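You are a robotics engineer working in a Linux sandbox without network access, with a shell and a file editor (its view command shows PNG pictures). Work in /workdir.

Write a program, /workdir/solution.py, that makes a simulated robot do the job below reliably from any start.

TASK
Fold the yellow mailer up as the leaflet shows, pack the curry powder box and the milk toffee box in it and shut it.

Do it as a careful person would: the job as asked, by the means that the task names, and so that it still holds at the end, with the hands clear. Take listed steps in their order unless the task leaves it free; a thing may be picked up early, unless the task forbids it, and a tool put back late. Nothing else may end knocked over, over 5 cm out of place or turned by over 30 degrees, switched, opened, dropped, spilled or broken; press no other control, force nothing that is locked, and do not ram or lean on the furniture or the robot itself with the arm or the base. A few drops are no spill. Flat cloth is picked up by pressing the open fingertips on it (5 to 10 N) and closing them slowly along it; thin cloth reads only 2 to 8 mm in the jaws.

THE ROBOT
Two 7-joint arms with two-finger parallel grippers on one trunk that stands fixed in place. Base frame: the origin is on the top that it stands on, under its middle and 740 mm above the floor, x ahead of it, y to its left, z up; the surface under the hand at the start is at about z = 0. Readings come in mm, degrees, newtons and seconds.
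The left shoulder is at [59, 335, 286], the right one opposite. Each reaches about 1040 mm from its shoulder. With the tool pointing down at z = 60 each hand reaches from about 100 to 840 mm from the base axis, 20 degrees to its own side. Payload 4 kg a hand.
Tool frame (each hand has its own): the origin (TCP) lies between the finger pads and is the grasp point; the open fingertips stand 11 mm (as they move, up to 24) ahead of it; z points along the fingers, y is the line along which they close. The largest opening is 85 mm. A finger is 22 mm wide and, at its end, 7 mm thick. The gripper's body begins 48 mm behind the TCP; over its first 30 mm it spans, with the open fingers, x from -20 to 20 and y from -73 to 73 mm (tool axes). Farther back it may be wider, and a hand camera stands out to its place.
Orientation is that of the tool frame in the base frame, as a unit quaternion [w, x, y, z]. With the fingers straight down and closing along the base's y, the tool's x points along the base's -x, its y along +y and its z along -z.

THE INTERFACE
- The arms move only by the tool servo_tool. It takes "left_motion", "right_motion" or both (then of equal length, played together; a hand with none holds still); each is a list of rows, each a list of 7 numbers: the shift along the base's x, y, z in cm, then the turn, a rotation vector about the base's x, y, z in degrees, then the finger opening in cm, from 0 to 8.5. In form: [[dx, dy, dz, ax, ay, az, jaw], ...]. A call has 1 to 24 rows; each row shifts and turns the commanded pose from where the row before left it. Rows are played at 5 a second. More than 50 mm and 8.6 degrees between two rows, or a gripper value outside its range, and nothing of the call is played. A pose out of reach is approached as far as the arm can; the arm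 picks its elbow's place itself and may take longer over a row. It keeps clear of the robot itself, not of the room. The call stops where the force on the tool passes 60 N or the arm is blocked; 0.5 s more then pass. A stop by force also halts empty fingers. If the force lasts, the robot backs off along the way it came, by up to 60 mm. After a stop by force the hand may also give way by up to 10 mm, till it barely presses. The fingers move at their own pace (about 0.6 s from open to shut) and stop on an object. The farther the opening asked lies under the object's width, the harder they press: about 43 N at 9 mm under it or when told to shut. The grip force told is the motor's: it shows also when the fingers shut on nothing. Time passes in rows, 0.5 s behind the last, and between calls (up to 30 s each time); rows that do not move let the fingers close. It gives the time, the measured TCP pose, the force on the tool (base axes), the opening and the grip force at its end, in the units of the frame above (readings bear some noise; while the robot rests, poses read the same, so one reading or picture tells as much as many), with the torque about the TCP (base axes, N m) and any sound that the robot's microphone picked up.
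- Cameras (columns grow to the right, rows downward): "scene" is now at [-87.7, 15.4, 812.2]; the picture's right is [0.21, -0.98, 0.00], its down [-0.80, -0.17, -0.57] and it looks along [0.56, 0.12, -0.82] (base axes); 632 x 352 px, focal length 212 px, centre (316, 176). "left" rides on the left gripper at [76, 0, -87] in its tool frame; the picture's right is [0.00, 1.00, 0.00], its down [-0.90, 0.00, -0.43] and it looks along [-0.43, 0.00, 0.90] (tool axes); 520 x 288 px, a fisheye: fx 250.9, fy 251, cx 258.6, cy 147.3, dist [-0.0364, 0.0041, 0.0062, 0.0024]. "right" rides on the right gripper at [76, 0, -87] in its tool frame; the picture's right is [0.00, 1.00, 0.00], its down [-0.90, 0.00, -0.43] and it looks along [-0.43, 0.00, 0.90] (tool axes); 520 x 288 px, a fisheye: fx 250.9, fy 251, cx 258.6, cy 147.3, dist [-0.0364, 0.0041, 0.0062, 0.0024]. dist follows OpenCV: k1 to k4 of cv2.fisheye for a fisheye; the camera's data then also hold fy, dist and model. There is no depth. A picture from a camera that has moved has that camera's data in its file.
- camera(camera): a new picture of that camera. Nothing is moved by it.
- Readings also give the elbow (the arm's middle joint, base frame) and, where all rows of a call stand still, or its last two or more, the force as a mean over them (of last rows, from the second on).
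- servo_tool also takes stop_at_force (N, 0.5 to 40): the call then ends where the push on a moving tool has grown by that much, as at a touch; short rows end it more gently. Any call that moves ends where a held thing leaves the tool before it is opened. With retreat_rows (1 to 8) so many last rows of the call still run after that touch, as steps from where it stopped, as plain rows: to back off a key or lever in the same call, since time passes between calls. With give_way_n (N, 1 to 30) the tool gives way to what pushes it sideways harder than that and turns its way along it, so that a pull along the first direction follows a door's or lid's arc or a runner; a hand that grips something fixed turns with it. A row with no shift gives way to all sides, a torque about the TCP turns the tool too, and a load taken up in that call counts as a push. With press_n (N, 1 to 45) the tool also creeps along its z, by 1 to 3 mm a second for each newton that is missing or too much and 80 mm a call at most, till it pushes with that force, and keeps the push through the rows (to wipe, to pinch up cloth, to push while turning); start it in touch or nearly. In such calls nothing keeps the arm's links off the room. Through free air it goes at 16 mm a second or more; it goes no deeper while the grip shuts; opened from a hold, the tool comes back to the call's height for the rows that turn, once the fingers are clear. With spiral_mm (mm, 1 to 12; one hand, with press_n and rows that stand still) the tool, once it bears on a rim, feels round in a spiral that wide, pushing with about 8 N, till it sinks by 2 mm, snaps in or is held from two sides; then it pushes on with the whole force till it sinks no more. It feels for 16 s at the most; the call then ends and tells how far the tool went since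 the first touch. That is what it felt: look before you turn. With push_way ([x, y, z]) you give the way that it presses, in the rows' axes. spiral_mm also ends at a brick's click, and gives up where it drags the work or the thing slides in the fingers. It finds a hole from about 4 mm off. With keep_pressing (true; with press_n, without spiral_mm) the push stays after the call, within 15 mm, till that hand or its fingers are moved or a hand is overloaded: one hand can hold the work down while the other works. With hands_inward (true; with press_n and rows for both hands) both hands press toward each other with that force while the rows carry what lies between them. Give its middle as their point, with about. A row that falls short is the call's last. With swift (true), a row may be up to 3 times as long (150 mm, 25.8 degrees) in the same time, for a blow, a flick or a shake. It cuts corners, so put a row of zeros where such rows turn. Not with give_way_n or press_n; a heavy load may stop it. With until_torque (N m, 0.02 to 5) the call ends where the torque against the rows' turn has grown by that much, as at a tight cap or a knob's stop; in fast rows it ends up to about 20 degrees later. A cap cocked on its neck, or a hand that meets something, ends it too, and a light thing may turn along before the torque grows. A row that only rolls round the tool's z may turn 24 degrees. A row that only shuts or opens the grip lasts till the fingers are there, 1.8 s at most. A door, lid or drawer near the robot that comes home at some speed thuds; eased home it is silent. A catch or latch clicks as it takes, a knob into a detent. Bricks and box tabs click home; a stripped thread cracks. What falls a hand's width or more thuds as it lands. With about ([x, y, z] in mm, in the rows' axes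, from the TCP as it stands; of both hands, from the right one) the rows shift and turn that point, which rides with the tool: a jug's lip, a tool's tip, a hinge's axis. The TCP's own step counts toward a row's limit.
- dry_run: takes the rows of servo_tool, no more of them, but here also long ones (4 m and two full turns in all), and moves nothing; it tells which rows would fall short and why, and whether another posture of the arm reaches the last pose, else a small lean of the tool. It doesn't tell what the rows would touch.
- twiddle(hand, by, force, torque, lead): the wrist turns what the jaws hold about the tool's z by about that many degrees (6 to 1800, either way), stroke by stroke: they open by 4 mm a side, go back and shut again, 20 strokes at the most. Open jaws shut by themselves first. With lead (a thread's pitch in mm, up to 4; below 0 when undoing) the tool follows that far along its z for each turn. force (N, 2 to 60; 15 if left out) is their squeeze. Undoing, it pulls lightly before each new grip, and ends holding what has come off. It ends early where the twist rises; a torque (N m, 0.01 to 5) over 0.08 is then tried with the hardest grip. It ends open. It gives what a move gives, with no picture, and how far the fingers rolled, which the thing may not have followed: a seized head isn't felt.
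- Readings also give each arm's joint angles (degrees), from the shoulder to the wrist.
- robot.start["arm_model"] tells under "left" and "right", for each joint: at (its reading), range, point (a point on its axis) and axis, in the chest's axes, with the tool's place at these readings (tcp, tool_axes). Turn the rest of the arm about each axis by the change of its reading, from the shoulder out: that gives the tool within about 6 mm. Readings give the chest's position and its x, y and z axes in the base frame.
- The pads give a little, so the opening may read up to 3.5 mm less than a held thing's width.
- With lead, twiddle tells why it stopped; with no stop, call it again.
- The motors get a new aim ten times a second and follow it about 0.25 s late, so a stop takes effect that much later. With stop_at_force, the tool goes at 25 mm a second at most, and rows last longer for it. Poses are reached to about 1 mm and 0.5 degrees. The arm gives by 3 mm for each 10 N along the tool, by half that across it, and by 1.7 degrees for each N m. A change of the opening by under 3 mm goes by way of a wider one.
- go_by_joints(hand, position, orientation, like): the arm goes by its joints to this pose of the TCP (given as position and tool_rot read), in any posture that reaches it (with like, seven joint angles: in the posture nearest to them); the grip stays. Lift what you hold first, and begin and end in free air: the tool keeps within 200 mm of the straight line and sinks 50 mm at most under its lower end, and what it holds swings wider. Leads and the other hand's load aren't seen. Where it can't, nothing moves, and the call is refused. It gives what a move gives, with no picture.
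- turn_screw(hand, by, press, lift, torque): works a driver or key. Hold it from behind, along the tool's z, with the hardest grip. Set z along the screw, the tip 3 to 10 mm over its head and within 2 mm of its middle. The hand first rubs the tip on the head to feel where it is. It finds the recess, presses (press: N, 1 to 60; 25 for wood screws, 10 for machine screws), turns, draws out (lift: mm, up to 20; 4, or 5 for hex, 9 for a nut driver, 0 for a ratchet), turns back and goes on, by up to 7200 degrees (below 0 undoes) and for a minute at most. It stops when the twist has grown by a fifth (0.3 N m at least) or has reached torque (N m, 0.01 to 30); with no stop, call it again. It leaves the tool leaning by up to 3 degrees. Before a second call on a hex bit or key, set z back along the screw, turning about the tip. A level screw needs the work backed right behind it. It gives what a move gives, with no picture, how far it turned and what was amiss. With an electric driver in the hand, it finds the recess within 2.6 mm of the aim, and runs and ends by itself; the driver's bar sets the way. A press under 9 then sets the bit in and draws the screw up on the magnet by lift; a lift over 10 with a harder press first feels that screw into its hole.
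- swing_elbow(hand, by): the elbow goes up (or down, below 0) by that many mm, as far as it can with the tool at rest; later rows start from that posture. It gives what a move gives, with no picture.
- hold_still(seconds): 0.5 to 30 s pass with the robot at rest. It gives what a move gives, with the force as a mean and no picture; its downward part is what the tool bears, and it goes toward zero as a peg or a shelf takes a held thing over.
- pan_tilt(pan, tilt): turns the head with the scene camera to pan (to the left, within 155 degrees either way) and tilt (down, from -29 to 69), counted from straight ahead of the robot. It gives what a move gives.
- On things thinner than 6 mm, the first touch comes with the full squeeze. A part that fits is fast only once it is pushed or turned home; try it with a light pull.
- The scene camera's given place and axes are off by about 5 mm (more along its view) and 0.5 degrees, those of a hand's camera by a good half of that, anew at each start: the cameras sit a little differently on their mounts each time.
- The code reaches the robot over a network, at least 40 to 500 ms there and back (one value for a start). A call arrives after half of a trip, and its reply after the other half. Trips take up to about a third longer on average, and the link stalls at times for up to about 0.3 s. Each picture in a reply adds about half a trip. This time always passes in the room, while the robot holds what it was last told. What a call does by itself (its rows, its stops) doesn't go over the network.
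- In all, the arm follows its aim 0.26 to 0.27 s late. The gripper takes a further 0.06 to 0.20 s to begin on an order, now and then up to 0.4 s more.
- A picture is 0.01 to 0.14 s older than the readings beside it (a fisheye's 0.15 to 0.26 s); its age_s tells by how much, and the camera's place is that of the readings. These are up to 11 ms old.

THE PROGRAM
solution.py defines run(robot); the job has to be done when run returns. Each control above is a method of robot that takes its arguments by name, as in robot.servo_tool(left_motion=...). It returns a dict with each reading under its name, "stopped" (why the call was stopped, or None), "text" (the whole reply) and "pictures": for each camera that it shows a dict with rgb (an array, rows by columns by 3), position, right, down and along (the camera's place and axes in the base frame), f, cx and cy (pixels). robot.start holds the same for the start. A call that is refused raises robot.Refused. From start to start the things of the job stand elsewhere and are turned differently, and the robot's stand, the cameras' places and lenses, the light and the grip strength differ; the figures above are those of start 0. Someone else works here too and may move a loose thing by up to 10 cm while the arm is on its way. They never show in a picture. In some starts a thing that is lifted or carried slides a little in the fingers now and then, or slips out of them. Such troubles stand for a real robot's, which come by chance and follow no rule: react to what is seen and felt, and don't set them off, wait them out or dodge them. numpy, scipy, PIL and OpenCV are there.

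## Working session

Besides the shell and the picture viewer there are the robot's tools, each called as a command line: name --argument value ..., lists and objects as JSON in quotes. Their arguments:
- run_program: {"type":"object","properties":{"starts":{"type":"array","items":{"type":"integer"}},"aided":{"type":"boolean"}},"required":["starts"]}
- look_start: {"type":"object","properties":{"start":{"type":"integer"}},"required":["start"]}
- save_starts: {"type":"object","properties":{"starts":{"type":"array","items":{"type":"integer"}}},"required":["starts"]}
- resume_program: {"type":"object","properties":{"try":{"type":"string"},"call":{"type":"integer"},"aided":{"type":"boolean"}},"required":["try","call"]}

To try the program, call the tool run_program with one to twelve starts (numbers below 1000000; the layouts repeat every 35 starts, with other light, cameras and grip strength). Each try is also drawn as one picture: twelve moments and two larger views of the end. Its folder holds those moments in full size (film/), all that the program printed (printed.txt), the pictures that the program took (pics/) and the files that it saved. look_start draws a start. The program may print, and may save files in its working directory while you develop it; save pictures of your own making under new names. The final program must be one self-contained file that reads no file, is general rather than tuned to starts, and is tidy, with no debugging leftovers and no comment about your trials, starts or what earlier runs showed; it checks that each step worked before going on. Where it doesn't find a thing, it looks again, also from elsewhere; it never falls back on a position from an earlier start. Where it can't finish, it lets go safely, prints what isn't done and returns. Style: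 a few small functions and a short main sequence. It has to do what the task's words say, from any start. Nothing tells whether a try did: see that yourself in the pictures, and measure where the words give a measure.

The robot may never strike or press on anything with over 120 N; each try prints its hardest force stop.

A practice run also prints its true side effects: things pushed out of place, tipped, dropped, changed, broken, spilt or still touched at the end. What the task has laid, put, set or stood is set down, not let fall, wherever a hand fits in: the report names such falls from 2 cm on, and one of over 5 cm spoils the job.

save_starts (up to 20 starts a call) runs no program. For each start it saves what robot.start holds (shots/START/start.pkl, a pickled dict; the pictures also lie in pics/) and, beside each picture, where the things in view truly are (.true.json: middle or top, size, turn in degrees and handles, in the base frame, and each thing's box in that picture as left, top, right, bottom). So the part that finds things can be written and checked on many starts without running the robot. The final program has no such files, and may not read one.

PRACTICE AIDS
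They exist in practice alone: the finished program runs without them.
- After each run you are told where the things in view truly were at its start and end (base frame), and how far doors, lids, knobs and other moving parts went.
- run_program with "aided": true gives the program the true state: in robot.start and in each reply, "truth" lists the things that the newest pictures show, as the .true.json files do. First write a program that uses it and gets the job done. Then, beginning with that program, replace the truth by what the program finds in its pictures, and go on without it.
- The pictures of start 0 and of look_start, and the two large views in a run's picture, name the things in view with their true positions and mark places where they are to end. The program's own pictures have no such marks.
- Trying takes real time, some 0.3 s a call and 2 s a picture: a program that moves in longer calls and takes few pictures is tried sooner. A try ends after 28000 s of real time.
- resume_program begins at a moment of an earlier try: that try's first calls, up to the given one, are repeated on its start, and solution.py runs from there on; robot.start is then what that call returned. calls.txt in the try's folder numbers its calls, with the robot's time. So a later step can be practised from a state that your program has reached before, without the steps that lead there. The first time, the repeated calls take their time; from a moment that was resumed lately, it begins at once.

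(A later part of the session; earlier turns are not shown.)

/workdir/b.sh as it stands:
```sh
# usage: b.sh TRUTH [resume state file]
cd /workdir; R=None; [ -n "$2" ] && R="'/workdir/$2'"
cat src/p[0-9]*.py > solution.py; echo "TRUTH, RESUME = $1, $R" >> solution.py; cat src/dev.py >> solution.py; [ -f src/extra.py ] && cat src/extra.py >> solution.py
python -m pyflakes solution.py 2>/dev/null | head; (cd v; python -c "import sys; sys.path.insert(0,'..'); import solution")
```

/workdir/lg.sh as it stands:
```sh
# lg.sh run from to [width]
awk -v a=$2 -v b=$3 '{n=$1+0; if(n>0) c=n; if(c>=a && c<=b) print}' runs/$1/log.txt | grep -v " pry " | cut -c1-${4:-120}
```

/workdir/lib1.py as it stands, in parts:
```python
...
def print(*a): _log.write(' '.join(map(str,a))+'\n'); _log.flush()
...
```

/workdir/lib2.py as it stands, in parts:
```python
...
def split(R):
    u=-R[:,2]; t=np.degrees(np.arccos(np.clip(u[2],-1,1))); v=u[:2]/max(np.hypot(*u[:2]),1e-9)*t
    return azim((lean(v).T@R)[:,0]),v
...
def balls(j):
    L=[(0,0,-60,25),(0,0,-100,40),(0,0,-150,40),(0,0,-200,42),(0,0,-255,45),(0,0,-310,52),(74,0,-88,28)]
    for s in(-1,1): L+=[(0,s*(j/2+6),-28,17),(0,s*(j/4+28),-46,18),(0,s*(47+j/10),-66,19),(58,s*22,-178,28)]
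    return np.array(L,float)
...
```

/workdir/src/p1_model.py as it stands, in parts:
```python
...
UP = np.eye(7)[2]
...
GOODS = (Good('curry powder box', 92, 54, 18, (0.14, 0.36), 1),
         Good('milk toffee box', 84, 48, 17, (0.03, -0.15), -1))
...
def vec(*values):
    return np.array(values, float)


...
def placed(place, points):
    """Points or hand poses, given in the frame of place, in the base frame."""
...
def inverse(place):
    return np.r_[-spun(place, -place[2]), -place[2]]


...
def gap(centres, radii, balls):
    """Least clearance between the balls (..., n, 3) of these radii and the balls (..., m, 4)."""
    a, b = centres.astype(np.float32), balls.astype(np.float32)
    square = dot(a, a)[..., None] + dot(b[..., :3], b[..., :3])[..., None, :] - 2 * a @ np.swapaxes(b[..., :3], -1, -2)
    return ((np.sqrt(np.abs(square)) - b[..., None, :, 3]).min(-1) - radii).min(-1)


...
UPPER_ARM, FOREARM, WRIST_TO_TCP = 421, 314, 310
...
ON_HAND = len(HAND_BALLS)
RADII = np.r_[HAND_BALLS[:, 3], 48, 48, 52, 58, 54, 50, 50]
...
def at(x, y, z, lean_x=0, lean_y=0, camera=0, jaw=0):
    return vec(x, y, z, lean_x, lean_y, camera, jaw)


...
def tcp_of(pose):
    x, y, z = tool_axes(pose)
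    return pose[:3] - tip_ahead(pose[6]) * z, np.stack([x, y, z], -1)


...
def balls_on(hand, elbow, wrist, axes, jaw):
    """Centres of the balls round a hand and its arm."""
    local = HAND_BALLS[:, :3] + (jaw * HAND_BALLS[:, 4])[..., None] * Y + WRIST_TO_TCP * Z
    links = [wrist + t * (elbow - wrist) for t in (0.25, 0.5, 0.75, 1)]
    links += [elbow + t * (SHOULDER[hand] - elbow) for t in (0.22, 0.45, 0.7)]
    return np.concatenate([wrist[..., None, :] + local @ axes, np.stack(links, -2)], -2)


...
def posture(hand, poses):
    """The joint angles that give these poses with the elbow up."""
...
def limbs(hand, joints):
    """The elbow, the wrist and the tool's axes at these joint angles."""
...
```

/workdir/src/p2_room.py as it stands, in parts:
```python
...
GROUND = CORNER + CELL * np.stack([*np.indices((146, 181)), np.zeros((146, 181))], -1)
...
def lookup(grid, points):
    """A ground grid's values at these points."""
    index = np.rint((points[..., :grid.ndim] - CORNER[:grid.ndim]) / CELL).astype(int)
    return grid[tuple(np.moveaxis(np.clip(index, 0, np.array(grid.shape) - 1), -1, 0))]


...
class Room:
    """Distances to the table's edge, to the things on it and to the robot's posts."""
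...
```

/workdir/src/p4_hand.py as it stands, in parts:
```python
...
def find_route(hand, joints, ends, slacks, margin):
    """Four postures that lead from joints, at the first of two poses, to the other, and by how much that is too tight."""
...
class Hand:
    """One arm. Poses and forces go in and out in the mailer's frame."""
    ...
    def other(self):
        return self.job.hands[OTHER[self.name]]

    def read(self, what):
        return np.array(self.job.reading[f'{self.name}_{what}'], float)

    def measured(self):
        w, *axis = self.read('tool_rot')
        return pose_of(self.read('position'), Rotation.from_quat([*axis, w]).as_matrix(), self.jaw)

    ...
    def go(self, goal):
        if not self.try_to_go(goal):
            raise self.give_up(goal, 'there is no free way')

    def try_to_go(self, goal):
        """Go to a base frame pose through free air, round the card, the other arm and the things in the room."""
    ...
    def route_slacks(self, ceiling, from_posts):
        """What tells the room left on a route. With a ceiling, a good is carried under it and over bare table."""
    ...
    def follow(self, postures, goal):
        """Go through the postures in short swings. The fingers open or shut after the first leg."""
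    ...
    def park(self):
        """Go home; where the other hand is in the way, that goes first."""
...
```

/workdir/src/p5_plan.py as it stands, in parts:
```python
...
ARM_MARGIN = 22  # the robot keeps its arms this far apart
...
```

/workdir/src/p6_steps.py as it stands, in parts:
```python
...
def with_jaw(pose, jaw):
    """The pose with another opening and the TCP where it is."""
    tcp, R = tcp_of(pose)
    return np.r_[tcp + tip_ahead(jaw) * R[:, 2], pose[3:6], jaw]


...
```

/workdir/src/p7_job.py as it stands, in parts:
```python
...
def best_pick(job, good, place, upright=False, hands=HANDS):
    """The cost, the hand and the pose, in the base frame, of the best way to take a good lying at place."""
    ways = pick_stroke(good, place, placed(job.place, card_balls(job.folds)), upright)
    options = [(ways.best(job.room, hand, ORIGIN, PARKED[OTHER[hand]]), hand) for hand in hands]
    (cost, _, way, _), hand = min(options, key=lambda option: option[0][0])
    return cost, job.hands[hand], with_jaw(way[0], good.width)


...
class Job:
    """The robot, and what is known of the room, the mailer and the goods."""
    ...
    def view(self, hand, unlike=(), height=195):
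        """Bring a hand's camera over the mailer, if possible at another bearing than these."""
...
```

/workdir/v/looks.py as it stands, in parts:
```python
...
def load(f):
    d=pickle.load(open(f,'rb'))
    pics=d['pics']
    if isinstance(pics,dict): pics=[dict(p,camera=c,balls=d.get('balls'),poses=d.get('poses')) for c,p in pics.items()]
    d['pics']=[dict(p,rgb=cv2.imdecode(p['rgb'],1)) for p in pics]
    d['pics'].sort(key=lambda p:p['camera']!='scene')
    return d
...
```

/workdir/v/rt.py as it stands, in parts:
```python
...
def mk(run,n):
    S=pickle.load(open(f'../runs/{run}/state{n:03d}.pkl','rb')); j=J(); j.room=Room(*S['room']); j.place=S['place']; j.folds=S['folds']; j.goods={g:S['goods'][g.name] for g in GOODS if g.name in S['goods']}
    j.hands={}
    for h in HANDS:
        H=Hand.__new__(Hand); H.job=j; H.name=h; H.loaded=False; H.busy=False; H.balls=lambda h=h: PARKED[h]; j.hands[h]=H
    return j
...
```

View /workdir/runs/086_start23/film.png

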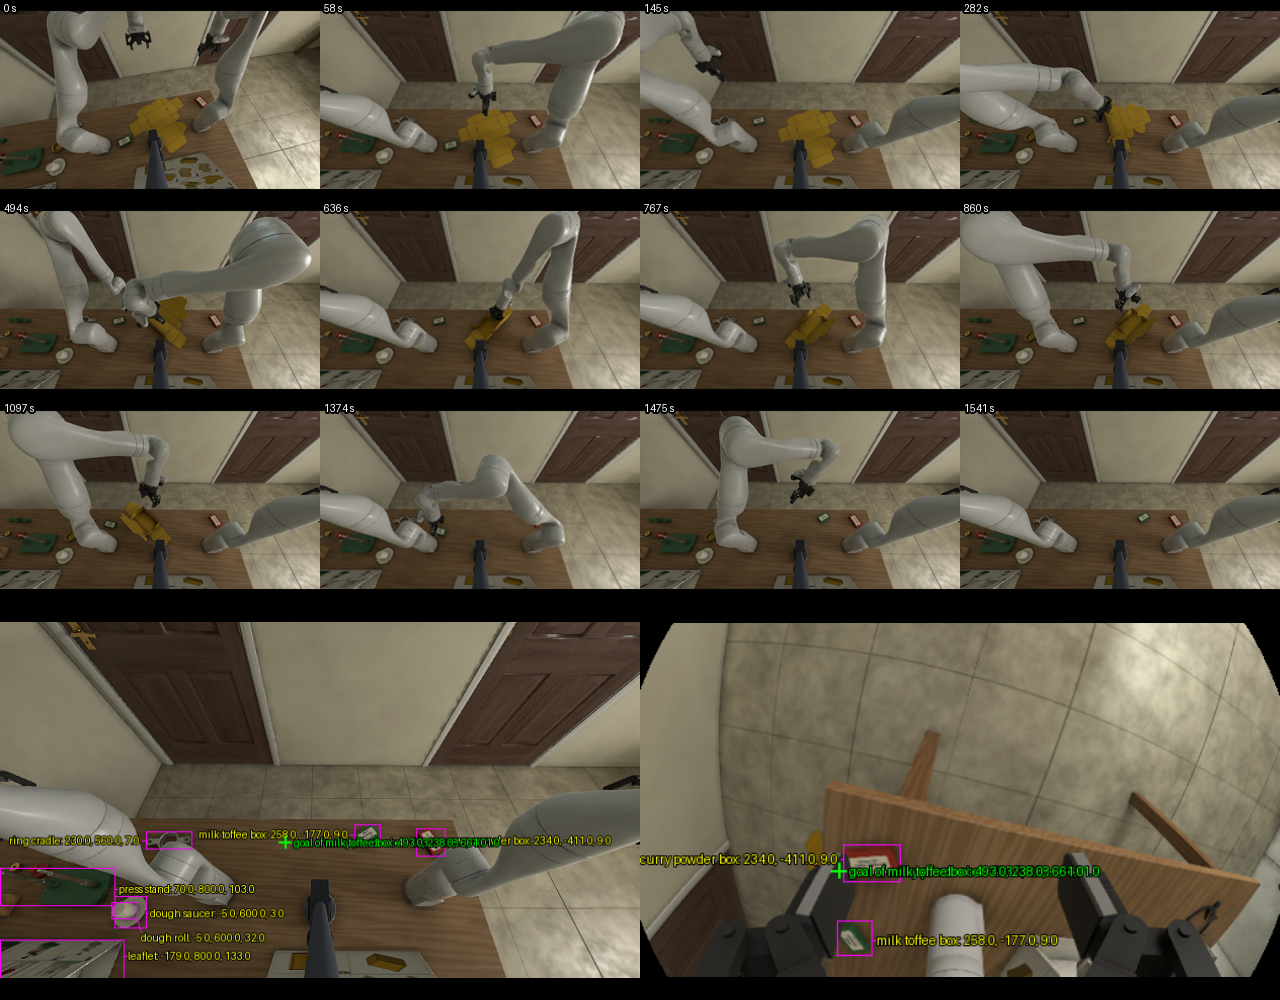

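```bash
cd /workdir/v && cat > c23.py <<'E'
from rt import *
j=mk('086_start23',612); G=pickle.load(open('../runs/086_start23/good632.pkl','rb')); p=G['pics']['right']
start=p['poses']['right']; b.print(start, p['balls']['right'][ON_HAND+3], p['poses']['left'])
good=GOODS[1]; j.goods[good]=vec(151,282,76)
cost,hand,pose=best_pick(j,good,j.goods[good]); goal=with_jaw(pose,85)+70*UP; b.print(cost,hand.name,goal,placed(inverse(j.place),goal))
joints=posture('right',start[None])[0]
sl=hand.route_slacks(150,10)
knots,short=find_route('right',joints,np.array([start,goal]),sl,20); b.print(short); b.print(knots)
way=np.concatenate([np.linspace(a,c,7) for a,c in zip(knots,knots[1:])])[None]
ce=balls_on('right',*limbs('right',way),np.full((21,1),85.)); b.print(ce[0,:,:2].mean(1).T); b.print(sl(ce)[:,0])
b.print((lookup(j.room.from_posts,ce)-RADII).min(-1))
E
python c23.py; cd ..; python - <<'E'
import glob,numpy as np
for f in sorted(glob.glob('runs/08[46]_start*/calls.txt')):
    L=[l.split() for l in open(f) if l[0].isdigit()]
    t=np.array([float(l[1]) for l in L]); k=[l[3] for l in L]
    d=[(t[i]-t[i-1],i+1) for i in range(1,len(L)) if k[i]=='go_by_joints' and k[i-1]=='go_by_joints']
    a=np.array([x[0] for x in d]); print(f[5:16],len(a),np.percentile(a,[50,90,99]).round(1),[(round(x,1),n) for x,n in sorted(d)[-4:]])
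E
```

```text
[200. 360.  82.   0.   0.  76.  85.] [144.  53. 437.  58.] [150. 680. 335.   0.  -0.  75.  85.]
1195.89526848477 right [152. 280.  87.   6. -10.  92.  85.] [ 72. 165.  87.  -3. -11.  44.  85.]
1.3772233983162039
[[ 78.  69.   0.  27.  -0.  84.  -2.]
 [ 64.  40.   0.  56.   1.  78.  -6.]
 [ 58.  44.   0.  33. -16.  91.  -3.]
 [ 77.  47.   0.  76. -11.  49.  22.]]
[[200. 227. 253. 276. 298. 316. 332. 332. 333. 333. 333. 333. 333. 333. 333. 307. 278. 247. 216. 184. 152.]
 [360. 345. 327. 305. 280. 253. 223. 223. 235. 245. 255. 264. 272. 278. 278. 296. 307. 311. 308. 297. 280.]
 [ 85. 118. 149. 180. 208. 235. 260. 260. 275. 290. 307. 324. 341. 360. 360. 314. 267. 220. 175. 131.  90.]]
[[  8.  30.  47.  77.  98.  96.  93.  93.  98.  98.  98. 101.  93.  93.  93.  93.  88.  53.  19.  -1. -13.]
 [ 50.  83. 114. 145. 173. 200. 225. 225. 240. 255. 272. 289. 306. 325. 325. 279. 232. 185. 140.  96.  55.]
 [ 69.  54.  45.  53.  61.  67.  72.  72.  91.  99.  99.  99.  99.  99.  99.  99.  99.  70.  29.  20.  16.]
 [ 15.  41.  69.  91. 117. 147. 163. 163. 157. 154. 152. 151. 151. 149. 149. 123. 100.  94.  73.  55.  48.]]
[[ 6. -0. -6. -1. -1.  4. -0. -0. -0. -0. -0. -0. -0.  2.  2.  4.  4. -6. -1. -1. -4.]]
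084_start0/ 421 [2.7 3.9 5.2] [(np.float64(5.3), 720), (np.float64(5.3), 824), (np.float64(5.8), 30), (np.float64(6.0), 368)]
084_start10 366 [2.5 3.8 5.2] [(np.float64(5.2), 1151), (np.float64(5.3), 1096), (np.float64(6.1), 349), (np.float64(6.7), 464)]
084_start12 364 [2.7 3.9 5. ] [(np.float64(5.0), 1147), (np.float64(5.1), 1101), (np.float64(5.5), 773), (np.float64(6.7), 408)]
084_start13 353 [2.8 3.9 4.9] [(np.float64(4.9), 865), (np.float64(5.0), 33), (np.float64(6.5), 1095), (np.float64(7.5), 907)]
084_start18 361 [2.8 3.9 5.2] [(np.float64(5.3), 237), (np.float64(5.8), 763), (np.float64(5.9), 302), (np.float64(8.4), 440)]
084_start22 393 [2.7 3.9 5.3] [(np.float64(5.3), 1164), (np.float64(6.0), 350), (np.float64(6.9), 140), (np.float64(7.2), 885)]
084_start24 337 [3.  4.2 5.3] [(np.float64(5.3), 590), (np.float64(5.9), 140), (np.float64(7.8), 530), (np.float64(8.4), 156)]
084_start32 372 [2.8 3.8 4.5] [(np.float64(4.6), 1030), (np.float64(4.8), 351), (np.float64(4.9), 350), (np.float64(5.8), 697)]
084_start4/ 434 [2.8 4.  5.4] [(np.float64(5.7), 564), (np.float64(6.2), 581), (np.float64(8.4), 1233), (np.float64(9.6), 1399)]
084_start5/ 372 [2.6 3.8 5.4] [(np.float64(5.7), 878), (np.float64(6.0), 329), (np.float64(6.7), 443), (np.float64(7.8), 804)]
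084_start7/ 376 [2.7 4.  6.3] [(np.float64(6.7), 485), (np.float64(7.2), 945), (np.float64(7.3), 952), (np.float64(9.9), 1045)]
084_start8/ 417 [2.6 4.  6.7] [(np.float64(6.9), 465), (np.float64(7.6), 483), (np.float64(7.7), 319), (np.float64(7.8), 362)]
086_start0/ 368 [2.5 3.8 5.8] [(np.float64(5.8), 30), (np.float64(6.2), 1119), (np.float64(6.7), 557), (np.float64(7.1), 1044)]
086_start11 346 [2.5 3.9 5.6] [(np.float64(5.7), 1046), (np.float64(6.7), 458), (np.float64(8.1), 27), (np.float64(8.5), 413)]
086_start15 297 [2.6 3.9 6.6] [(np.float64(6.6), 542), (np.float64(7.0), 494), (np.float64(7.6), 339), (np.float64(8.9), 682)]
086_start19 414 [2.6 3.9 6.2] [(np.float64(6.6), 730), (np.float64(6.8), 922), (np.float64(8.3), 775), (np.float64(12.1), 349)]
086_start2/ 484 [2.5 3.8 5.3] [(np.float64(5.9), 286), (np.float64(6.6), 574), (np.float64(6.8), 752), (np.float64(9.6), 1612)]
086_start22 396 [2.6 3.8 4.7] [(np.float64(4.8), 319), (np.float64(4.8), 664), (np.float64(4.8), 1014), (np.float64(6.6), 609)]
086_start23 207 [2.7 3.6 4.7] [(np.float64(4.6), 26), (np.float64(4.7), 614), (np.float64(5.6), 126), (np.float64(6.4), 676)]
086_start25 372 [2.6 3.9 4.8] [(np.float64(4.9), 144), (np.float64(5.1), 1199), (np.float64(6.3), 490), (np.float64(6.9), 446)]
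086_start3/ 184 [2.5 3.3 5.4] [(np.float64(4.4), 33), (np.float64(5.3), 290), (np.float64(5.9), 286), (np.float64(5.9), 332)]
086_start31 137 [2.5 3.4 5.7] [(np.float64(4.2), 280), (np.float64(5.3), 344), (np.float64(6.0), 340), (np.float64(6.0), 386)]
086_start33 108 [2.6 3.8 9.3] [(np.float64(6.6), 23), (np.float64(7.9), 140), (np.float64(9.4), 27), (np.float64(9.5), 93)]
086_start4/ 408 [2.8 4.  5.2] [(np.float64(5.3), 837), (np.float64(5.6), 1235), (np.float64(5.7), 1307), (np.float64(7.5), 1125)]
```

```bash
cd /workdir && echo "=== 0"; ./lg.sh 086_start0 1040 1200 190 | cut -c1-190; echo "=== 22"; ./lg.sh 086_start22 1130 1310 190
```

```text
=== 0
1043 travel R[39 -14 240][10 -5 -27] | m[0 1 1 0]
1046 LOOK [346 261 -170] F=90 B=83 L=11 fe+=90 be+=90 o+=90 t+=82 i+=97 fe-=90 be-=90 w-=-6 o-=90 t-=82 i-=97 | v3 s0.62 20s e(0.6,1.3,0.6)
1046 AT pack packing [346 261 -170] right [15 0 -90] t=2362 cpu=0
1050 GOOD milk [112 91 80] M [262 125] moved 2 e(1.1,-0.3)
1054 pick_up R[262 125 17] f[0 -0 0] |
1056 pick_up R[261 125 19] f[-0 -0 -0] j47.9 |
1060 touch R[-34 1 16] f[-0 1 -0] j47.9 |
1061 pack_good R[-33 6 18] f[-1 -1 -1] j47.9 | m[-1 5 -0 1]
1062 grip R[-33 6 19] f[-0 -0 1] j54.9 | m[2 7 2 0]
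1063 release R[-34 6 103] f[-0 -0 -0] j54.9 |
1068 GOOD milk [382 260 103] M [-35 8] moved 2 e(-0.1,-0.7)
1075 travel R[23 -1 308][6 -2 -30] | m[1 1 1 0]
1078 LOOK [346 255 -169] F=97 B=84 L=10 fe+=90 be+=90 o+=89 t+=82 i+=97 fe-=90 be-=90 w-=-7 o-=90 t-=82 i-=97 | v3 s0.61 26s e(0.6,0.5,0.7) !F=90
1087 pinch_front L[1 -50 31] f[-1 0 0] j2.7 |
1088 slide L[-43 -72 31] f[2 -0 6] j2.7 | F=90 m[-69 -28 30 0]
1090 slide L[-1 -53 84] f[-0 -1 0] j50.1 | m[-3 1 -0 0]
1100 LOOK [409 298 -139] F=97 B=83 L=11 fe+=90 be+=90 o+=89 t+=82 i+=97 fe-=90 be-=90 w-=-7 o-=89 t-=82 i-=97 | v2 s0.67 12s e(1.6,1.1,-0.2) !F=90
1100 AT bend wing [409 298 -139] -1 left [25 0 0] [7 14 150] t=2519 cpu=24
1110 pinch_front R[45 -53 42] f[1 -1 0] j2.8 | m[1 -1 -0 0]
1115 LOOK [408 299 -139] F=91 B=83 L=11 fe+=90 be+=90 o+=89 t+=82 i+=97 fe-=90 be-=90 w-=-7 o-=89 t-=82 i-=97 | v1 s0.65 2s e(1.2,0.9,0.4)
1120 bend_wing L[-89 28 97] f[-34 3 16] | w-=33 t-=96 i-=85 L=28 m[18 -3 -2 0]
1121 bend_wing L[-88 31 103] f[-3 -0 1] | w-=36 L=24 m[21 1 -2 1]
>> stopped in row 3 (left hand): the arm was blocked; the commanded pose is now the measured one
bending a wing: the left arm was stopped in row 3 (left hand): the arm was blocked; the commanded pose is now the measured one
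1122 grip R[61 -54 43] f[-1 0 0] j27.0 | w-=31 i+=90 t-=94 m[25 -1 0 0]
1123 let_go R[61 -55 48] f[-1 0 0] j27.0 |
1124 let_go R[61 -55 86] f[0 0 -0] j27.0 | w-=27 L=21 m[28 4 3 0]
1125 park R[112 -44 277] f[-1 -0 1] j27.0 | B=91 m[31 10 7 0]
1126 park R[203 -19 439] f[-0 0 0] j27.0 | w-=25
1131 travel L[-15 -54 187][-19 -26 -100] | w-=17 L=15 m[45 -11 20 0]
1146 travel L[-88 -21 237][-17 -12 91] | m[2 1 -0 0]
1149 LOOK [367 280 -119] F=89 B=90 L=17 fe+=90 be+=90 o+=89 t+=82 i+=97 fe-=90 be-=90 w-=18 o-=89 t-=82 i-=97 | v4 s0.65 42s e(1.1,0.7,-0.1)
bending a wing: there is no place on the table with room for the hands
1158 LOOK [367 280 -119] F=88 B=89 L=18 fe+=90 be+=90 o+=89 t+=82 i+=97 fe-=90 be-=90 w-=17 o-=89 t-=82 i-=97 | v2 s0.66 13s e(0.9,0.1,-0.3)
bending a wing: there is no place on the table with room for the hands
1167 LOOK [367 280 -119] F=88 B=89 L=19 fe+=90 be+=90 o+=89 t+=82 i+=97 fe-=90 be-=90 w-=17 o-=89 t-=82 i-=97 | v2 s0.68 9s e(0.7,0.4,-0.3)
END cpu 603
=== 22
1133 pinch_front R[-44 -52 40] f[-1 0 -1] j2.9 |
1138 LOOK [411 252 -17] F=91 B=84 fe+=90 be+=90 o+=89 t+=82 i+=97 fe-=90 be-=90 w-=91 o-=90 t-=82 i-=97 | v1 s0.78 0s e(-1.3,-1.4,0.4)
1143 bend_wing L[56 33 92] f[0 -1 0] | w+=142 t+=80 i-=90 m[-3 -1 1 0]
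1144 bend_wing L[48 41 91] f[0 -2 -1] | w+=162 L=-1
1146 bend_wing L[103 38 91] f[-1 0 1] | w+=93 m[-1 -1 0 0]
1147 bend_wing L[120 38 173] f[0 -1 -1] | L=1
1149 let_go R[-45 -53 47] f[0 0 -0] j27.0 |
1150 let_go R[-45 -53 85] f[1 0 -1] j27.0 |
1165 LOOK [410 253 -17] F=90 B=84 fe+=90 be+=90 w+=94 o+=89 t+=82 i+=97 fe-=90 be-=90 w-=91 o-=89 t-=82 i-=97 | v2 s0.77 3s e(-0.2,-1.8,0.2)
1171 pinch_front L[0 -52 30] f[-0 -0 -0] j2.9 |
1172 slide L[13 40 31] f[-1 0 -0] j2.9 | m[-24 77 45 0]
1174 slide L[-1 -52 84] f[-1 -0 0] j50.4 | m[-0 1 0 0]
1184 LOOK [410 334 28] F=97 B=82 fe+=90 be+=90 w+=93 o+=89 t+=82 i+=97 fe-=90 be-=90 w-=90 o-=89 t-=82 i-=97 | v2 s0.82 2s e(-1.2,0.1,0.1) !F=90
1184 AT bend flap [410 334 28] 1 left [-35 0 180] [-0 4 0] t=2640 cpu=13
1193 pinch_front R[-44 -51 42] f[-0 0 2] j2.7 | w-=100 L=12 m[-8 0 0 0]
1198 LOOK [403 331 28] F=89 B=84 L=10 fe+=90 be+=90 w+=93 o+=89 t+=82 i+=97 fe-=90 be-=90 w-=90 o-=89 t-=82 i-=97 | v1 s0.77 0s e(-1.1,-1.0,-0.3)
1203 bend_tuck L[1 69 185] f[0 0 1] | T=-25 t-=84 i-=95 L=17
bending the tuck flap: the fingers missed the tuck flap
1204 grip R[-38 -52 41] f[-1 -1 -1] j26.9 | w-=104
1205 let_go R[-38 -52 47] f[-1 -1 1] j26.9 |
1206 let_go R[-38 -53 84] f[-0 -1 0] j26.9 | T=-22 w-=92
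1221 LOOK [403 332 27] F=97 B=83 L=15 T=-18 fe+=90 be+=90 w+=94 o+=89 t+=82 i+=97 fe-=90 be-=90 w-=91 o-=89 t-=82 i-=97 | v2 s0.81 2s e(-0.9,-1.0,-0.3) !F=90
1226 pinch_front L[-0 -51 31] f[0 -0 1] j2.8 |
1227 slide L[-2 3 31] f[0 -2 6] j2.8 | m[-17 52 15 0]
1229 slide L[-1 -52 83] f[-0 0 0] j50.2 | m[-0 -1 -0 0]
1239 LOOK [364 373 42] F=90 B=82 L=16 T=-20 fe+=90 be+=90 w+=94 o+=89 t+=82 i+=97 fe-=90 be-=90 w-=91 o-=89 t-=82 i-=97 | v2 s0.85 1s e(-1.4,-1.0,-0.4)
1239 AT bend flap [364 373 42] 1 left [-35 0 180] [-0 11 0] t=2764 cpu=14
1247 travel R[-47 -51 87][-35 -0 -180] j50.4 | w-=67
1248 pinch_front R[-44 -50 41] f[-0 0 2] j2.7 | w-=63 L=12 m[-8 1 -0 0]
1253 LOOK [358 369 42] F=90 B=82 L=13 T=-19 fe+=90 be+=90 w+=93 o+=89 t+=82 i+=97 fe-=90 be-=90 w-=91 o-=89 t-=82 i-=97 | v1 s0.71 0s e(-0.8,-0.9,-0.4) !w-=63
1258 bend_tuck L[-0 49 185] f[0 -0 2] j3.2 | T=-19 L=16
1259 bend_tuck L[2 34 175] f[-0 3 2] j3.2 | T=58 L=8 w-=72 m[0 -3 -0 1]
1260 grip L[1 32 175] f[0 0 2] j30.1 | T=48
1261 bend_tuck L[1 -12 200] f[1 1 0] j30.1 | T=44 L=2 m[-2 -0 -0 0]
1263 let_go R[-38 -53 47] f[-1 -0 -1] j27.1 |
1264 let_go R[-38 -52 83] f[0 -1 -1] j27.1 |
1281 LOOK [357 369 42] F=90 B=82 T=43 fe+=90 be+=90 w+=93 o+=89 t+=82 i+=97 fe-=90 be-=90 w-=74 o-=89 t-=82 i-=97 | v2 s0.85 3s e(-0.8,-1.2,-0.4)
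bending a wing: there is no place on the table with room for the hands
1290 LOOK [357 369 42] F=90 B=82 T=43 fe+=90 be+=90 w+=93 o+=89 t+=82 i+=97 fe-=90 be-=90 w-=73 o-=89 t-=82 i-=97 | v2 s0.84 1s e(-0.8,-1.0,-0.4)
bending a wing: there is no place on the table with room for the hands
1299 LOOK [357 369 42] F=90 B=82 T=43 fe+=90 be+=90 w+=93 o+=89 t+=82 i+=97 fe-=90 be-=90 w-=73 o-=89 t-=82 i-=97 | v2 s0.84 1s e(-1.0,-0.9,-0.4)
bending a wing: there is no place on the table with room for the hands
1308 LOOK [357 369 42] F=90 B=82 T=42 fe+=90 be+=90 w+=94 o+=89 t+=82 i+=97 fe-=90 be-=90 w-=74 o-=89 t-=82 i-=97 | v2 s0.84 1s e(-0.8,-1.2,-0.4)
END cpu 424
```

```bash
cd /workdir && echo "=== 19"; ./lg.sh 086_start19 1170 1400 170 | sed 's/fe+=90 be+=90 o+=.. t+=82 i+=97 fe-=90 be-=90//; s/o-=.. t-=82 i-=97//' | grep -v "^[0-9]* touch.*f\[-*[01] -*[01] -*[01]\] j[0-9.]* |$" | head -120
```

```text
=== 19
1170 LOOK [240 411 79] F=87 B=86 L=12   | v2 s0.70 4s e(-0.5,1.1,0.1)
1175 pinch_front L[0 -51 30] f[0 0 1] j2.9 |
1176 slide L[73 -119 30] f[-0 -0 0] j2.9 | m[72 -67 0 0]
1178 slide L[-0 -52 82] f[0 1 1] j50.0 | m[-1 -1 0 0]
1188 LOOK [322 470 79] F=88 B=85 L=13   | v2 s0.78 1s e(-0.3,0.5,-0.2)
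1188 AT pack packing [322 470 79] left [-15 0 270] t=2645 cpu=6
1192 GOOD curry [501 -180 66] M [-606 -298] moved 1 e(-2.2,1.2)
1194 pick_up L[-606 -298 17] f[-0 0 0] |
1196 pick_up L[-605 -298 19] f[-0 -0 -0] j53.0 |
1200 travel L[34 1 93][-15 0 -90] j53.0 | m[-4 4 1 4]
1201 touch L[34 0 76] f[0 -1 1] j53.0 | m[-4 8 1 0]
1202 lower_into_box L[34 0 85] f[-0 -0 0] j53.0 |
1203 lower_into_box L[33 -2 85] f[0 -0 -1] j53.0 |
1204 touch L[35 -2 76] f[-1 1 3] j53.0 |
1205 lower_into_box L[34 -2 84] f[-0 -0 -1] j53.0 |
1206 lower_into_box L[34 1 84] f[0 0 -1] j53.0 |
1208 lower_into_box L[33 1 84] f[-0 -0 -1] j53.0 |
1209 lower_into_box L[34 4 84] f[-0 -1 -0] j53.0 |
1210 touch L[35 3 75] f[-0 0 0] j53.0 | L=10 m[-5 10 1 0]
1211 lower_into_box L[34 5 83] f[-1 0 -1] j53.0 |
1212 lower_into_box L[34 1 83] f[0 -0 -1] j53.0 |
1214 lower_into_box L[34 2 83] f[1 -1 -1] j53.0 |
1215 lower_into_box L[34 -2 83] f[1 -0 -0] j53.0 |
1216 touch L[34 -2 75] f[0 -0 2] j53.0 |
1217 lower_into_box L[34 -2 84] f[-1 -0 -1] j53.0 |
1218 lower_into_box L[35 1 83] f[0 -1 -0] j53.0 |
packing: the curry powder box did not go into the box
1219 put_back L[34 1 92] f[-0 -1 0] j53.0 |
1220 put_back L[123 -77 190] f[-0 -0 0] j53.0 |
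1221 put_back L[138 -132 312] f[0 -0 -1] j53.0 |
1222 put_back L[-166 -324 363] f[-1 1 0] j53.0 |
1223 put_back L[-541 -243 395] f[0 -0 -1] j53.0 |
1224 put_back L[-606 -298 34] f[0 -0 0] j53.0 |
1227 release L[-606 -297 61] f[-0 1 0] j60.9 |
1228 let_go L[-606 -298 67] f[-0 1 1] j60.9 |
1229 let_go L[-605 -297 86] f[-0 -0 -1] j60.9 |
1240 LOOK [312 468 80] F=88 B=85 L=11   | v2 s0.79 3s e(-1.0,0.8,-0.2)
1245 pinch_front L[1 -51 29] f[1 -1 -0] j2.8 |
1246 slide L[26 -45 30] f[-0 0 -1] j2.8 | m[-1 -1 30 1]
1248 slide L[-0 -52 84] f[-0 1 0] j50.0 | m[-1 -1 -0 0]
1258 LOOK [315 467 110] F=90 B=84 L=11   | v2 s0.79 3s e(0.4,2.2,-0.2)
1258 AT pack packing [315 467 110] left [-15 0 270] t=2782 cpu=7
1263 GOOD curry [502 -182 66] M [-673 49] moved 1 e(-1.3,1.6)
1265 pick_up L[-673 50 16] f[-0 0 -1] |
1267 pick_up L[-673 49 19] f[0 0 -1] j52.7 |
1272 travel L[35 1 94][-15 -0 -90] j52.7 | m[0 2 -0 3]
1273 touch L[35 1 75] f[0 -1 -0] j52.7 | m[1 6 1 0]
1274 lower_into_box L[34 2 83] f[0 -1 -1] j52.7 |
1275 lower_into_box L[34 4 84] f[-1 -0 0] j52.7 |
1277 pack_good L[34 10 18] f[-1 0 -0] j52.7 | m[-1 10 -1 1]
1279 release L[34 11 105] f[0 -0 -0] j60.7 |
1284 GOOD curry [297 496 20] M [33 7] moved 3 e(1.3,-1.4)
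1291 LOOK [308 463 109] F=90 B=84 L=10   | v2 s0.76 1s e(0.9,2.4,0.4)
1296 pinch_front L[0 -52 30] f[0 0 -1] j2.9 | m[1 -1 0 0]
1297 slide L[-77 14 30] f[-1 -0 0] j2.9 | m[-64 63 -15 0]
1298 slide L[-90 38 30] f[-0 -0 0] j2.9 | m[-77 88 -15 0]
1300 slide L[1 -52 84] f[-1 0 1] j50.0 | m[-0 -1 0 0]
1310 LOOK [251 363 93] F=90 B=84 L=11   | v2 s0.75 1s e(0.5,1.9,0.5)
1319 pinch_front R[-1 -52 29] f[-0 0 0] j2.9 | m[0 -1 -0 0]
1320 slide R[-76 -3 30] f[-0 -0 -1] j2.9 | m[-76 49 1 0]
1322 slide R[-1 -50 84] f[-0 -0 -1] j49.8 | m[1 1 0 0]
1332 LOOK [209 283 94] F=90 B=84 L=12   | v2 s0.79 3s e(0.7,1.7,-0.0)
1332 AT pack packing [209 283 94] right [15 0 -90] t=2945 cpu=12
1336 GOOD milk [532 -389 98] M [-693 -275] moved 2 e(0.8,-1.6)
1340 pick_up R[-693 -275 17] f[0 -1 0] |
1342 pick_up R[-693 -276 19] f[0 -1 -2] j47.9 |
1347 travel R[-31 -1 106][13 -1 -90] j47.9 | L=36 T=5 m[0 10 -4 17]
1348 touch R[-30 -1 108] f[-1 0 5] j47.9 | L=31 m[0 9 -4 13]
1349 lower_into_box R[-31 -1 115] f[1 -1 2] j47.9 | L=16 T=1 m[0 8 -4 2]
1350 lower_into_box R[-31 -4 114] f[0 -1 3] j47.9 |
1351 touch R[-30 -4 114] f[1 -0 3] j47.9 | t+=90
1352 lower_into_box R[-31 -4 121] f[0 0 -0] j47.9 | m[0 7 -4 0]
1353 lower_into_box R[-31 -7 121] f[0 -1 -1] j47.9 |
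1355 lower_into_box R[-31 -7 122] f[0 -0 -1] j47.9 |
1356 lower_into_box R[-31 -10 123] f[1 1 -1] j47.9 |
1358 lower_into_box R[-30 -10 123] f[1 0 -1] j47.9 |
1359 lower_into_box R[-31 -12 122] f[-1 0 -0] j47.9 |
1361 lower_into_box R[-31 -13 86] f[-1 -1 -0] j47.9 |
1362 lower_into_box R[-31 -10 85] f[-0 -1 -1] j47.9 |
1364 lower_into_box R[-31 -10 86] f[0 -0 0] j47.9 |
1365 lower_into_box R[-30 -7 85] f[0 1 -0] j47.9 | L=13
packing: the milk toffee box did not go into the box
1366 put_back R[-31 -7 92] f[0 0 -1] j47.9 |
1367 put_back R[-45 -58 315] f[0 1 0] j47.9 |
1368 put_back R[-136 -82 532] f[0 -1 0] j47.9 |
1369 put_back R[-346 -201 564] f[-0 -1 1] j47.9 |
1370 put_back R[-489 -354 291] f[0 -0 -1] j36.0 |
>> heard: thud
Not finished: the right arm was stopped (right hand): the held thing left the tool; the commanded pose is now the measured one
1371 put_back R[-489 -354 291] f[0 0 -2] j36.0 |
1372 put_back R[-522 -358 249] f[0 0 1] j36.0 |
1373 put_back R[-668 -301 65] f[0 -0 0] j36.0 |
1374 put_back R[-693 -275 32] f[0 -0 1] j36.0 |
1377 release R[-694 -275 48] f[0 0 0] j55.3 |
1378 let_go R[-694 -274 54] f[-0 1 -1] j55.3 |
1379 let_go R[-693 -274 84] f[0 0 0] j55.3 |
END cpu 469
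```

```bash
cd /workdir && for s in 2 4 11 25; do echo "=== $s"; n=$(grep "AT shut" runs/086_start$s/log.txt | head -1 | cut -d' ' -f1); ./lg.sh 086_start$s $n 1700 170 | sed 's/fe+=90 be+=90//; s/o+=.. t+=82 i+=97 fe-=90 be-=90//; s/o-=.. t-=82 i-=97//' | grep -v "nudge_goods.*|$\|let_go.*|$" | head -75; done
```

```text
=== 2
1406 LOOK [536 299 414] F=90 B=84 T=43  w+=94  w-=94  | v2 s0.83 1s e(-2.4,-0.9,-0.4)
1406 AT shut lid [536 299 414] 1 left [-30 30 90] [0 50 0] [0 0 0] [0 -15 225] t=3085 cpu=13
1416 shut_lid R[0 64 14] f[-0 0 -0] |
1423 touch L[35 -16 26] f[-0 1 -1] |
1429 touch L[-34 -15 26] f[-0 -0 -0] |
1431 nudge_goods L[-33 0 23] f[-0 -2 2] | w-=84
1439 LOOK [536 299 414] F=91 B=83 T=44  w+=94  w-=94  | v1 s0.73 0s e(-1.8,-0.6,-0.1) !w-=83
1445 shut_lid L[1 -3 117] f[0 1 2] j44.0 | T=120 B=91 L=24 i-=86 t-=93 m[-2 -5 -0 0]
shutting the lid: the lid jammed
1453 travel L[1 -15 175][0 -13 -30] j42.9 | T=75 L=7 m[-8 -21 -13 0]
1454 grip L[1 -17 186] f[0 -0 -0] | T=72
1462 LOOK [549 281 401] F=91 B=92 L=6 T=72  w+=94  w-=84  | v2 s0.83 7s e(-1.4,-0.7,-0.2)
1466 travel L[-1 -50 79][-0 0 0] j50.2 | L=-2 T=65
1467 pinch_front L[0 -51 29] f[-0 -0 -0] j2.9 | L=2
1468 slide L[27 -46 30] f[1 -1 0] j2.9 | m[-1 -2 30 1]
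1470 slide L[-0 -52 84] f[-1 0 -1] j50.3 | T=55 m[-2 -2 -0 0]
1471 travel L[-131 -143 382][4 16 -66] j50.3 | T=58
1479 LOOK [551 280 431] F=91 B=91 T=62  w+=93  w-=84  | v2 s0.76 1s e(-1.4,0.9,-0.1)
1479 AT shut lid [551 280 431] 1 left [-20 40 90] [0 30 0] [0 0 0] [0 -20 270] t=3263 cpu=37
1489 shut_lid R[0 64 14] f[0 -0 -0] |
1496 touch L[36 -16 25] f[-0 1 2] |
1498 nudge_goods L[36 -2 25] f[-1 -1 3] | m[-2 3 1 0]
1502 touch L[-35 -16 24] f[-0 0 1] |
1512 LOOK [549 281 431] F=90 B=91 T=59  w+=93  w-=85  | v1 s0.84 0s e(-2.1,-0.3,0.5)
1518 shut_lid L[0 -4 117] f[1 -0 2] j43.2 | T=123 L=23 m[-2 -8 1 0]
shutting the lid: the lid jammed
1528 travel L[0 -17 138][0 -13 -30] j43.2 | T=114 L=12 m[-5 -29 -22 0]
1529 grip L[1 -19 149] f[0 1 0] | T=74 L=7
1537 LOOK [575 268 409] F=90 B=88 L=14 T=35  w+=90  w-=82  | v2 s0.69 9s e(-1.1,-0.8,-0.4) !L=7 !T=74
1541 travel L[-0 -52 78][-0 0 -0] j50.5 | L=-2 T=65
1542 pinch_front L[1 -51 30] f[-0 0 -0] j3.0 | L=2
1543 slide L[11 -29 31] f[-0 1 -0] j3.0 | m[-16 14 30 0]
1545 slide L[-1 -49 85] f[-0 -1 -0] j50.0 | L=-0 T=53 m[-3 1 -0 0]
1546 travel L[51 -114 164][-3 -0 6] j50.0 | T=59 L=2
1555 LOOK [555 267 439] F=90 B=90 T=58  w+=93  w-=84  | v2 s0.76 2s e(-1.6,1.1,-0.1)
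1555 AT shut lid [555 267 439] 1 left [-20 30 90] [0 30 0] [0 0 0] [0 -20 270] t=3446 cpu=28
1565 shut_lid R[0 64 14] f[-0 -0 1] |
1572 touch L[35 -16 24] f[1 0 0] |
1578 touch L[-35 -15 24] f[-0 0 1] |
1588 LOOK [555 267 440] F=90 B=90 T=58  w+=93  w-=85  | v1 s0.85 0s e(-1.4,0.6,0.5)
1593 shut_lid L[1 -5 119] f[0 0 2] j43.5 | T=120 L=24 m[-1 -6 0 0]
shutting the lid: the lid jammed
1602 travel L[1 -17 139][0 -13 -30] j43.2 | T=110 L=14 m[-3 -27 -20 0]
1603 grip L[0 -20 150] f[-1 0 1] | T=74 L=7
1611 travel L[-49 -49 306][-14 -17 -170] | m[-2 -3 -2 0]
1614 LOOK [582 261 420] F=90 B=90 L=9 T=73  w+=94  w-=84  | v3 s0.79 23s e(-2.0,-0.3,0.4)
END cpu 592
=== 4
1233 LOOK [511 391 -558] F=90 B=84 T=44  w+=88  w-=87  | v2 s0.86 1s e(2.1,-1.0,-0.3)
1233 AT shut lid [511 391 -558] 1 left [30 40 90] [0 51 180] [0 0 135] [0 -15 180] t=3040 cpu=14
1243 shut_lid R[-1 63 15] f[-1 -0 -0] |
1249 touch L[35 -18 27] f[1 -0 -0] |
1255 touch L[-34 -18 27] f[0 1 0] |
1265 LOOK [511 391 -558] F=90 B=84 T=45  w+=88  w-=86  | v1 s0.79 0s e(2.3,-1.4,-0.2)
1270 shut_lid L[-0 -10 90] f[0 -3 2] j47.0 | T=119 B=90 L=52 w-=88 m[1 1 -0 0]
1271 shut_lid L[-1 -15 73] f[-0 -1 1] j61.6 | L=72 T=104
shutting the lid: the lid jammed
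1288 LOOK [511 389 -558] F=91 B=90 L=72 T=87  w+=88  w-=86  | v2 s0.82 2s e(2.0,-0.3,-0.1) !T=104
1288 AT pres home [511 389 -558] 1 left [0 0 135] t=3171 cpu=0
1293 touch L[-0 -25 60] f[3 -0 11] | L=91 T=88
1295 press_lid L[0 -23 84] f[-0 -0 -0] |
1305 LOOK [511 389 -558] F=91 B=91 L=89 T=86  w+=88  w-=86  | v2 s0.80 1s e(2.2,-0.9,-0.1)
END cpu 424
=== 11
1105 LOOK [554 323 55] F=90 B=84 T=44  w+=94  w-=91  | v2 s0.84 2s e(1.3,-0.7,-0.3)
1105 AT shut lid [554 323 55] 1 left [-30 30 90] [0 51 0] [0 0 0] [0 -15 0] t=2531 cpu=18
1115 shut_lid R[0 64 14] f[1 0 0] |
1122 touch L[35 -17 26] f[-0 -0 0] |
1128 touch L[-35 -16 26] f[0 1 0] |
1138 LOOK [554 323 55] F=91 B=84 T=45  w+=93  w-=91  | v1 s0.77 0s e(0.7,-1.0,-0.3)
1144 shut_lid L[1 -8 92] f[-1 -2 5] j48.7 | T=119 B=91 L=47 m[1 3 1 0]
1145 shut_lid L[1 -17 68] f[-0 -2 7] j60.7 | L=80 T=99 t+=90
1146 touch L[0 -18 64] f[0 -3 1] j60.3 | L=88 T=92
1148 shut_lid L[-1 -15 93] f[1 1 -0] j59.1 | m[1 0 -0 0]
1152 touch L[-0 -26 60] f[-2 3 8] | L=91 T=88
1154 press_lid L[-0 -25 86] f[0 0 -0] |
1172 LOOK [553 324 55] F=90 B=91 L=90 T=88  w+=93  w-=91  | v2 s0.84 2s e(0.5,-0.7,0.4)
END cpu 362
=== 25
1130 LOOK [546 297 408] F=90 B=84 T=43  w+=95  w-=90  | v2 s0.82 1s e(0.7,-1.2,-0.4)
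1130 AT shut lid [546 297 408] 1 left [-30 30 90] [0 51 0] [0 0 0] [0 -15 0] t=2644 cpu=14
1140 shut_lid R[-0 63 15] f[-0 1 0] |
1147 touch L[35 -17 27] f[-1 1 0] |
1153 touch L[-36 -16 26] f[-1 -0 -0] |
1163 LOOK [546 297 408] F=90 B=84 T=44  w+=94  w-=90  | v1 s0.76 0s e(0.7,-2.0,-0.4)
1168 shut_lid L[-1 -9 92] f[0 -2 4] j47.8 | T=120 B=91 L=48 m[2 2 -0 0]
1169 shut_lid L[1 -17 70] f[0 -3 8] j60.8 | L=77 T=103
1170 touch L[0 -19 65] f[-1 -2 3] j59.5 | L=85 T=95 t+=88 i-=91
1172 shut_lid L[0 -18 94] f[-0 0 0] j59.2 | L=75 T=101
1176 touch L[0 -24 61] f[-0 -1 1] | L=92 T=88
1178 press_lid L[1 -24 90] f[-1 1 1] |
1197 LOOK [545 298 408] F=91 B=90 L=90 T=85  w+=94  w-=90  | v2 s0.80 4s e(1.1,-1.1,-0.3)
END cpu 347
```

```bash
cd /workdir && cat > src/extra.py <<'E'
def run(robot):
    job = Job(robot); job.room = Room(np.ones(GROUND.shape[:2], bool), np.zeros(GROUND.shape[:2], int)); job.park(); R, L = job.hands['right'], job.hands['left']
    _swing = Hand.swing
    def swing(h, tcp, Rm, joints):
        j0 = h.read('joint angles'); way = np.linspace(j0, joints, 9); _, w, ax = limbs(h.name, way); ce = balls_on(h.name, *limbs(h.name, way), np.full((9, 1), h.jaw))
        fr = [tcp_of(h.measured())] + [(a + WRIST_TO_TCP * b[2], b.T) for a, b in zip(w[1:], ax[1:])]
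        rows = [np.r_[(q - p) / 10, Rotation.from_matrix(S @ Q.T).as_rotvec(degrees=True), h.jaw / 10].tolist() for (p, Q), (q, S) in zip(fr, fr[1:])]
        d = robot.dry_run(**{h.name + '_motion': rows})['text']; t = robot.hold_still(seconds=.5)['time']
        o = f"{h.name} {j0}->{joints} arm {(gap(ce, RADII, h.other.balls()) - ARM_MARGIN).min():.0f} post {(lookup(job.room.from_posts, ce) - RADII)[:, :-1].min():.0f} ball {(lookup(job.room.from_posts, ce) - RADII)[:, :-1].min(0).argmin()} DRY {d[:200]}"
        try: _swing(h, tcp, Rm, joints)
        except robot.Refused as e: print(o, 'REFUSED'); raise
        print(o, '=>', h.read('joint angles') - joints, 'dt %.1f' % (job.reading['time'] - t))
    R.go(at(200, 360, 82, 0, 0, 76, 85)); Hand.swing = swing
    for rep in range(2):
        try: R.follow(vec(R.read('joint angles'), (64, 40, 0, 56, 1, 78, -6), (58, 44, 0, 33, -16, 91, -3), (77, 47, 0, 76, -11, 49, 22)), at(152, 280, 87, 6, -10, 92, 85))
        except Exception as e: print('EXC', e)
        print('--'); R.try_to_go(at(200, 360, 82, 0, 0, 76, 85))
    Hand.swing = _swing; job.park(); print('=== 33')
    job.place = vec(82, 150, 146); L.go(placed(job.place, at(10, 22, 25, 20, 20, 45))); L.busy = True; Hand.swing = swing
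    for rep in range(3):
        try: job.view(R); print('view ok', R.pose())
        except Trouble as e: print('EXC', e)
        else: break
E
./b.sh False; cd v; python - <<'E'
import pickle,numpy as np
np.set_printoptions(precision=0,suppress=True)
L=pickle.load(open('../runs/086_start33/look0204.pkl','rb')); print(L['pics'][0]['poses'])
E
```

```text
{'left': array([  61.,  139.,    7.,  -28.,   -5., -169.,    0.]), 'right': array([150., 192., 195.,  22.,  15.,  11.,  85.])}
```

run_program --starts '[23]' --aided true

```text
start 23: the program ran to its end; ended at 138 s after 100 calls; force stops 0; side effects: none; picture: runs/087_start23/film.png
truly, at the start (base frame, mm): yellow mailer middle [197.0, -58.0, 2.0], turned 111.0 degrees; curry powder box middle [234.0, -411.0, 9.0], turned -158.0 degrees; yellow mailer inside top [193.0, -59.0, 3.0], turned 111.0 degrees; milk toffee box middle [59.0, 191.0, 9.0], turned -74.0 degrees; yellow mailer left inner wall middle [263.0, -231.0, 2.0], turned to -0.0 degrees (shut 90.0, open 0.0); yellow mailer left front ear middle [310.0, -129.0, 2.0], turned to -0.0 degrees (shut 90.0, open 0.0); yellow mailer front wall middle [273.0, -28.0, 2.0], turned to 0.0 degrees (shut 90.0, open 0.0); yellow mailer left wall top middle [251.0, -200.0, 2.0], turned to -0.0 degrees (shut 90.0, open 0.0); yellow mailer left outer wall middle [239.0, -169.0, 2.0], turned to -0.0 degrees (shut 90.0, open 0.0)
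truly, at the end (base frame, mm): yellow mailer middle [197.0, -58.0, 2.0], turned 111.0 degrees; curry powder box middle [234.0, -411.0, 9.0], turned -158.0 degrees; yellow mailer inside top [193.0, -59.0, 3.0], turned 111.0 degrees; milk toffee box middle [59.0, 191.0, 9.0], turned -74.0 degrees; yellow mailer right inner wall middle [130.0, 116.0, 2.0], turned to -0.0 degrees (shut 90.0, open 0.0); yellow mailer right wall top middle [142.0, 85.0, 2.0], turned to -0.0 degrees (shut 90.0, open 0.0); yellow mailer right back ear middle [83.0, 14.0, 2.0], turned to 0.0 degrees (shut 90.0, open 0.0); yellow mailer right outer wall middle [154.0, 54.0, 2.0], turned to -0.0 degrees (shut 90.0, open 0.0); yellow mailer right lid wing middle [9.0, -23.0, 2.0], turned to 0.0 degrees (shut 90.0, open 0.0); yellow mailer right front ear middle [233.0, 72.0, 2.0], turned to -0.0 degrees (shut 90.0, open 0.0); yellow mailer back wall middle [120.0, -87.0, 2.0], turned to -0.0 degrees (shut 90.0, open 0.0); yellow mailer lid middle [45.0, -116.0, 2.0], turned to -0.0 degrees (shut 90.0, open 0.0); yellow mailer front wall middle [273.0, -28.0, 2.0], turned to 0.0 degrees (shut 90.0, open 0.0); yellow mailer tuck flap middle [-27.0, -143.0, 2.0], turned to -0.0 degrees (shut 90.0, open 0.0); leaflet middle [-204.0, -80.0, 133.0], turned 90.0 degrees; yellow mailer left back ear middle [160.0, -187.0, 2.0], turned to 0.0 degrees (shut 90.0, open 0.0)
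truly, parts that move: yellow mailer left inner wall turns from 90 (shut) to 0 (open) degrees: -0 at the start, -0 to -0 on the way, -0 at the end; yellow mailer left front ear turns from 90 (shut) to 0 (open) degrees: -0 at the start, -0 to -0 on the way, -0 at the end; yellow mailer front wall turns from 90 (shut) to 0 (open) degrees: 0 at the start, 0 to 0 on the way, 0 at the end; yellow mailer left wall top turns from 90 (shut) to 0 (open) degrees: -0 at the start, -0 to -0 on the way, -0 at the end; yellow mailer left outer wall turns from 90 (shut) to 0 (open) degrees: -0 at the start, -0 to -0 on the way, -0 at the end; yellow mailer right inner wall turns from 90 (shut) to 0 (open) degrees: -0 at the start, -0 to -0 on the way, -0 at the end; yellow mailer right wall top turns from 90 (shut) to 0 (open) degrees: -0 at the start, -0 to -0 on the way, -0 at the end; yellow mailer right front ear turns from 90 (shut) to 0 (open) degrees: -0 at the start, -0 to -0 on the way, -0 at the end
```

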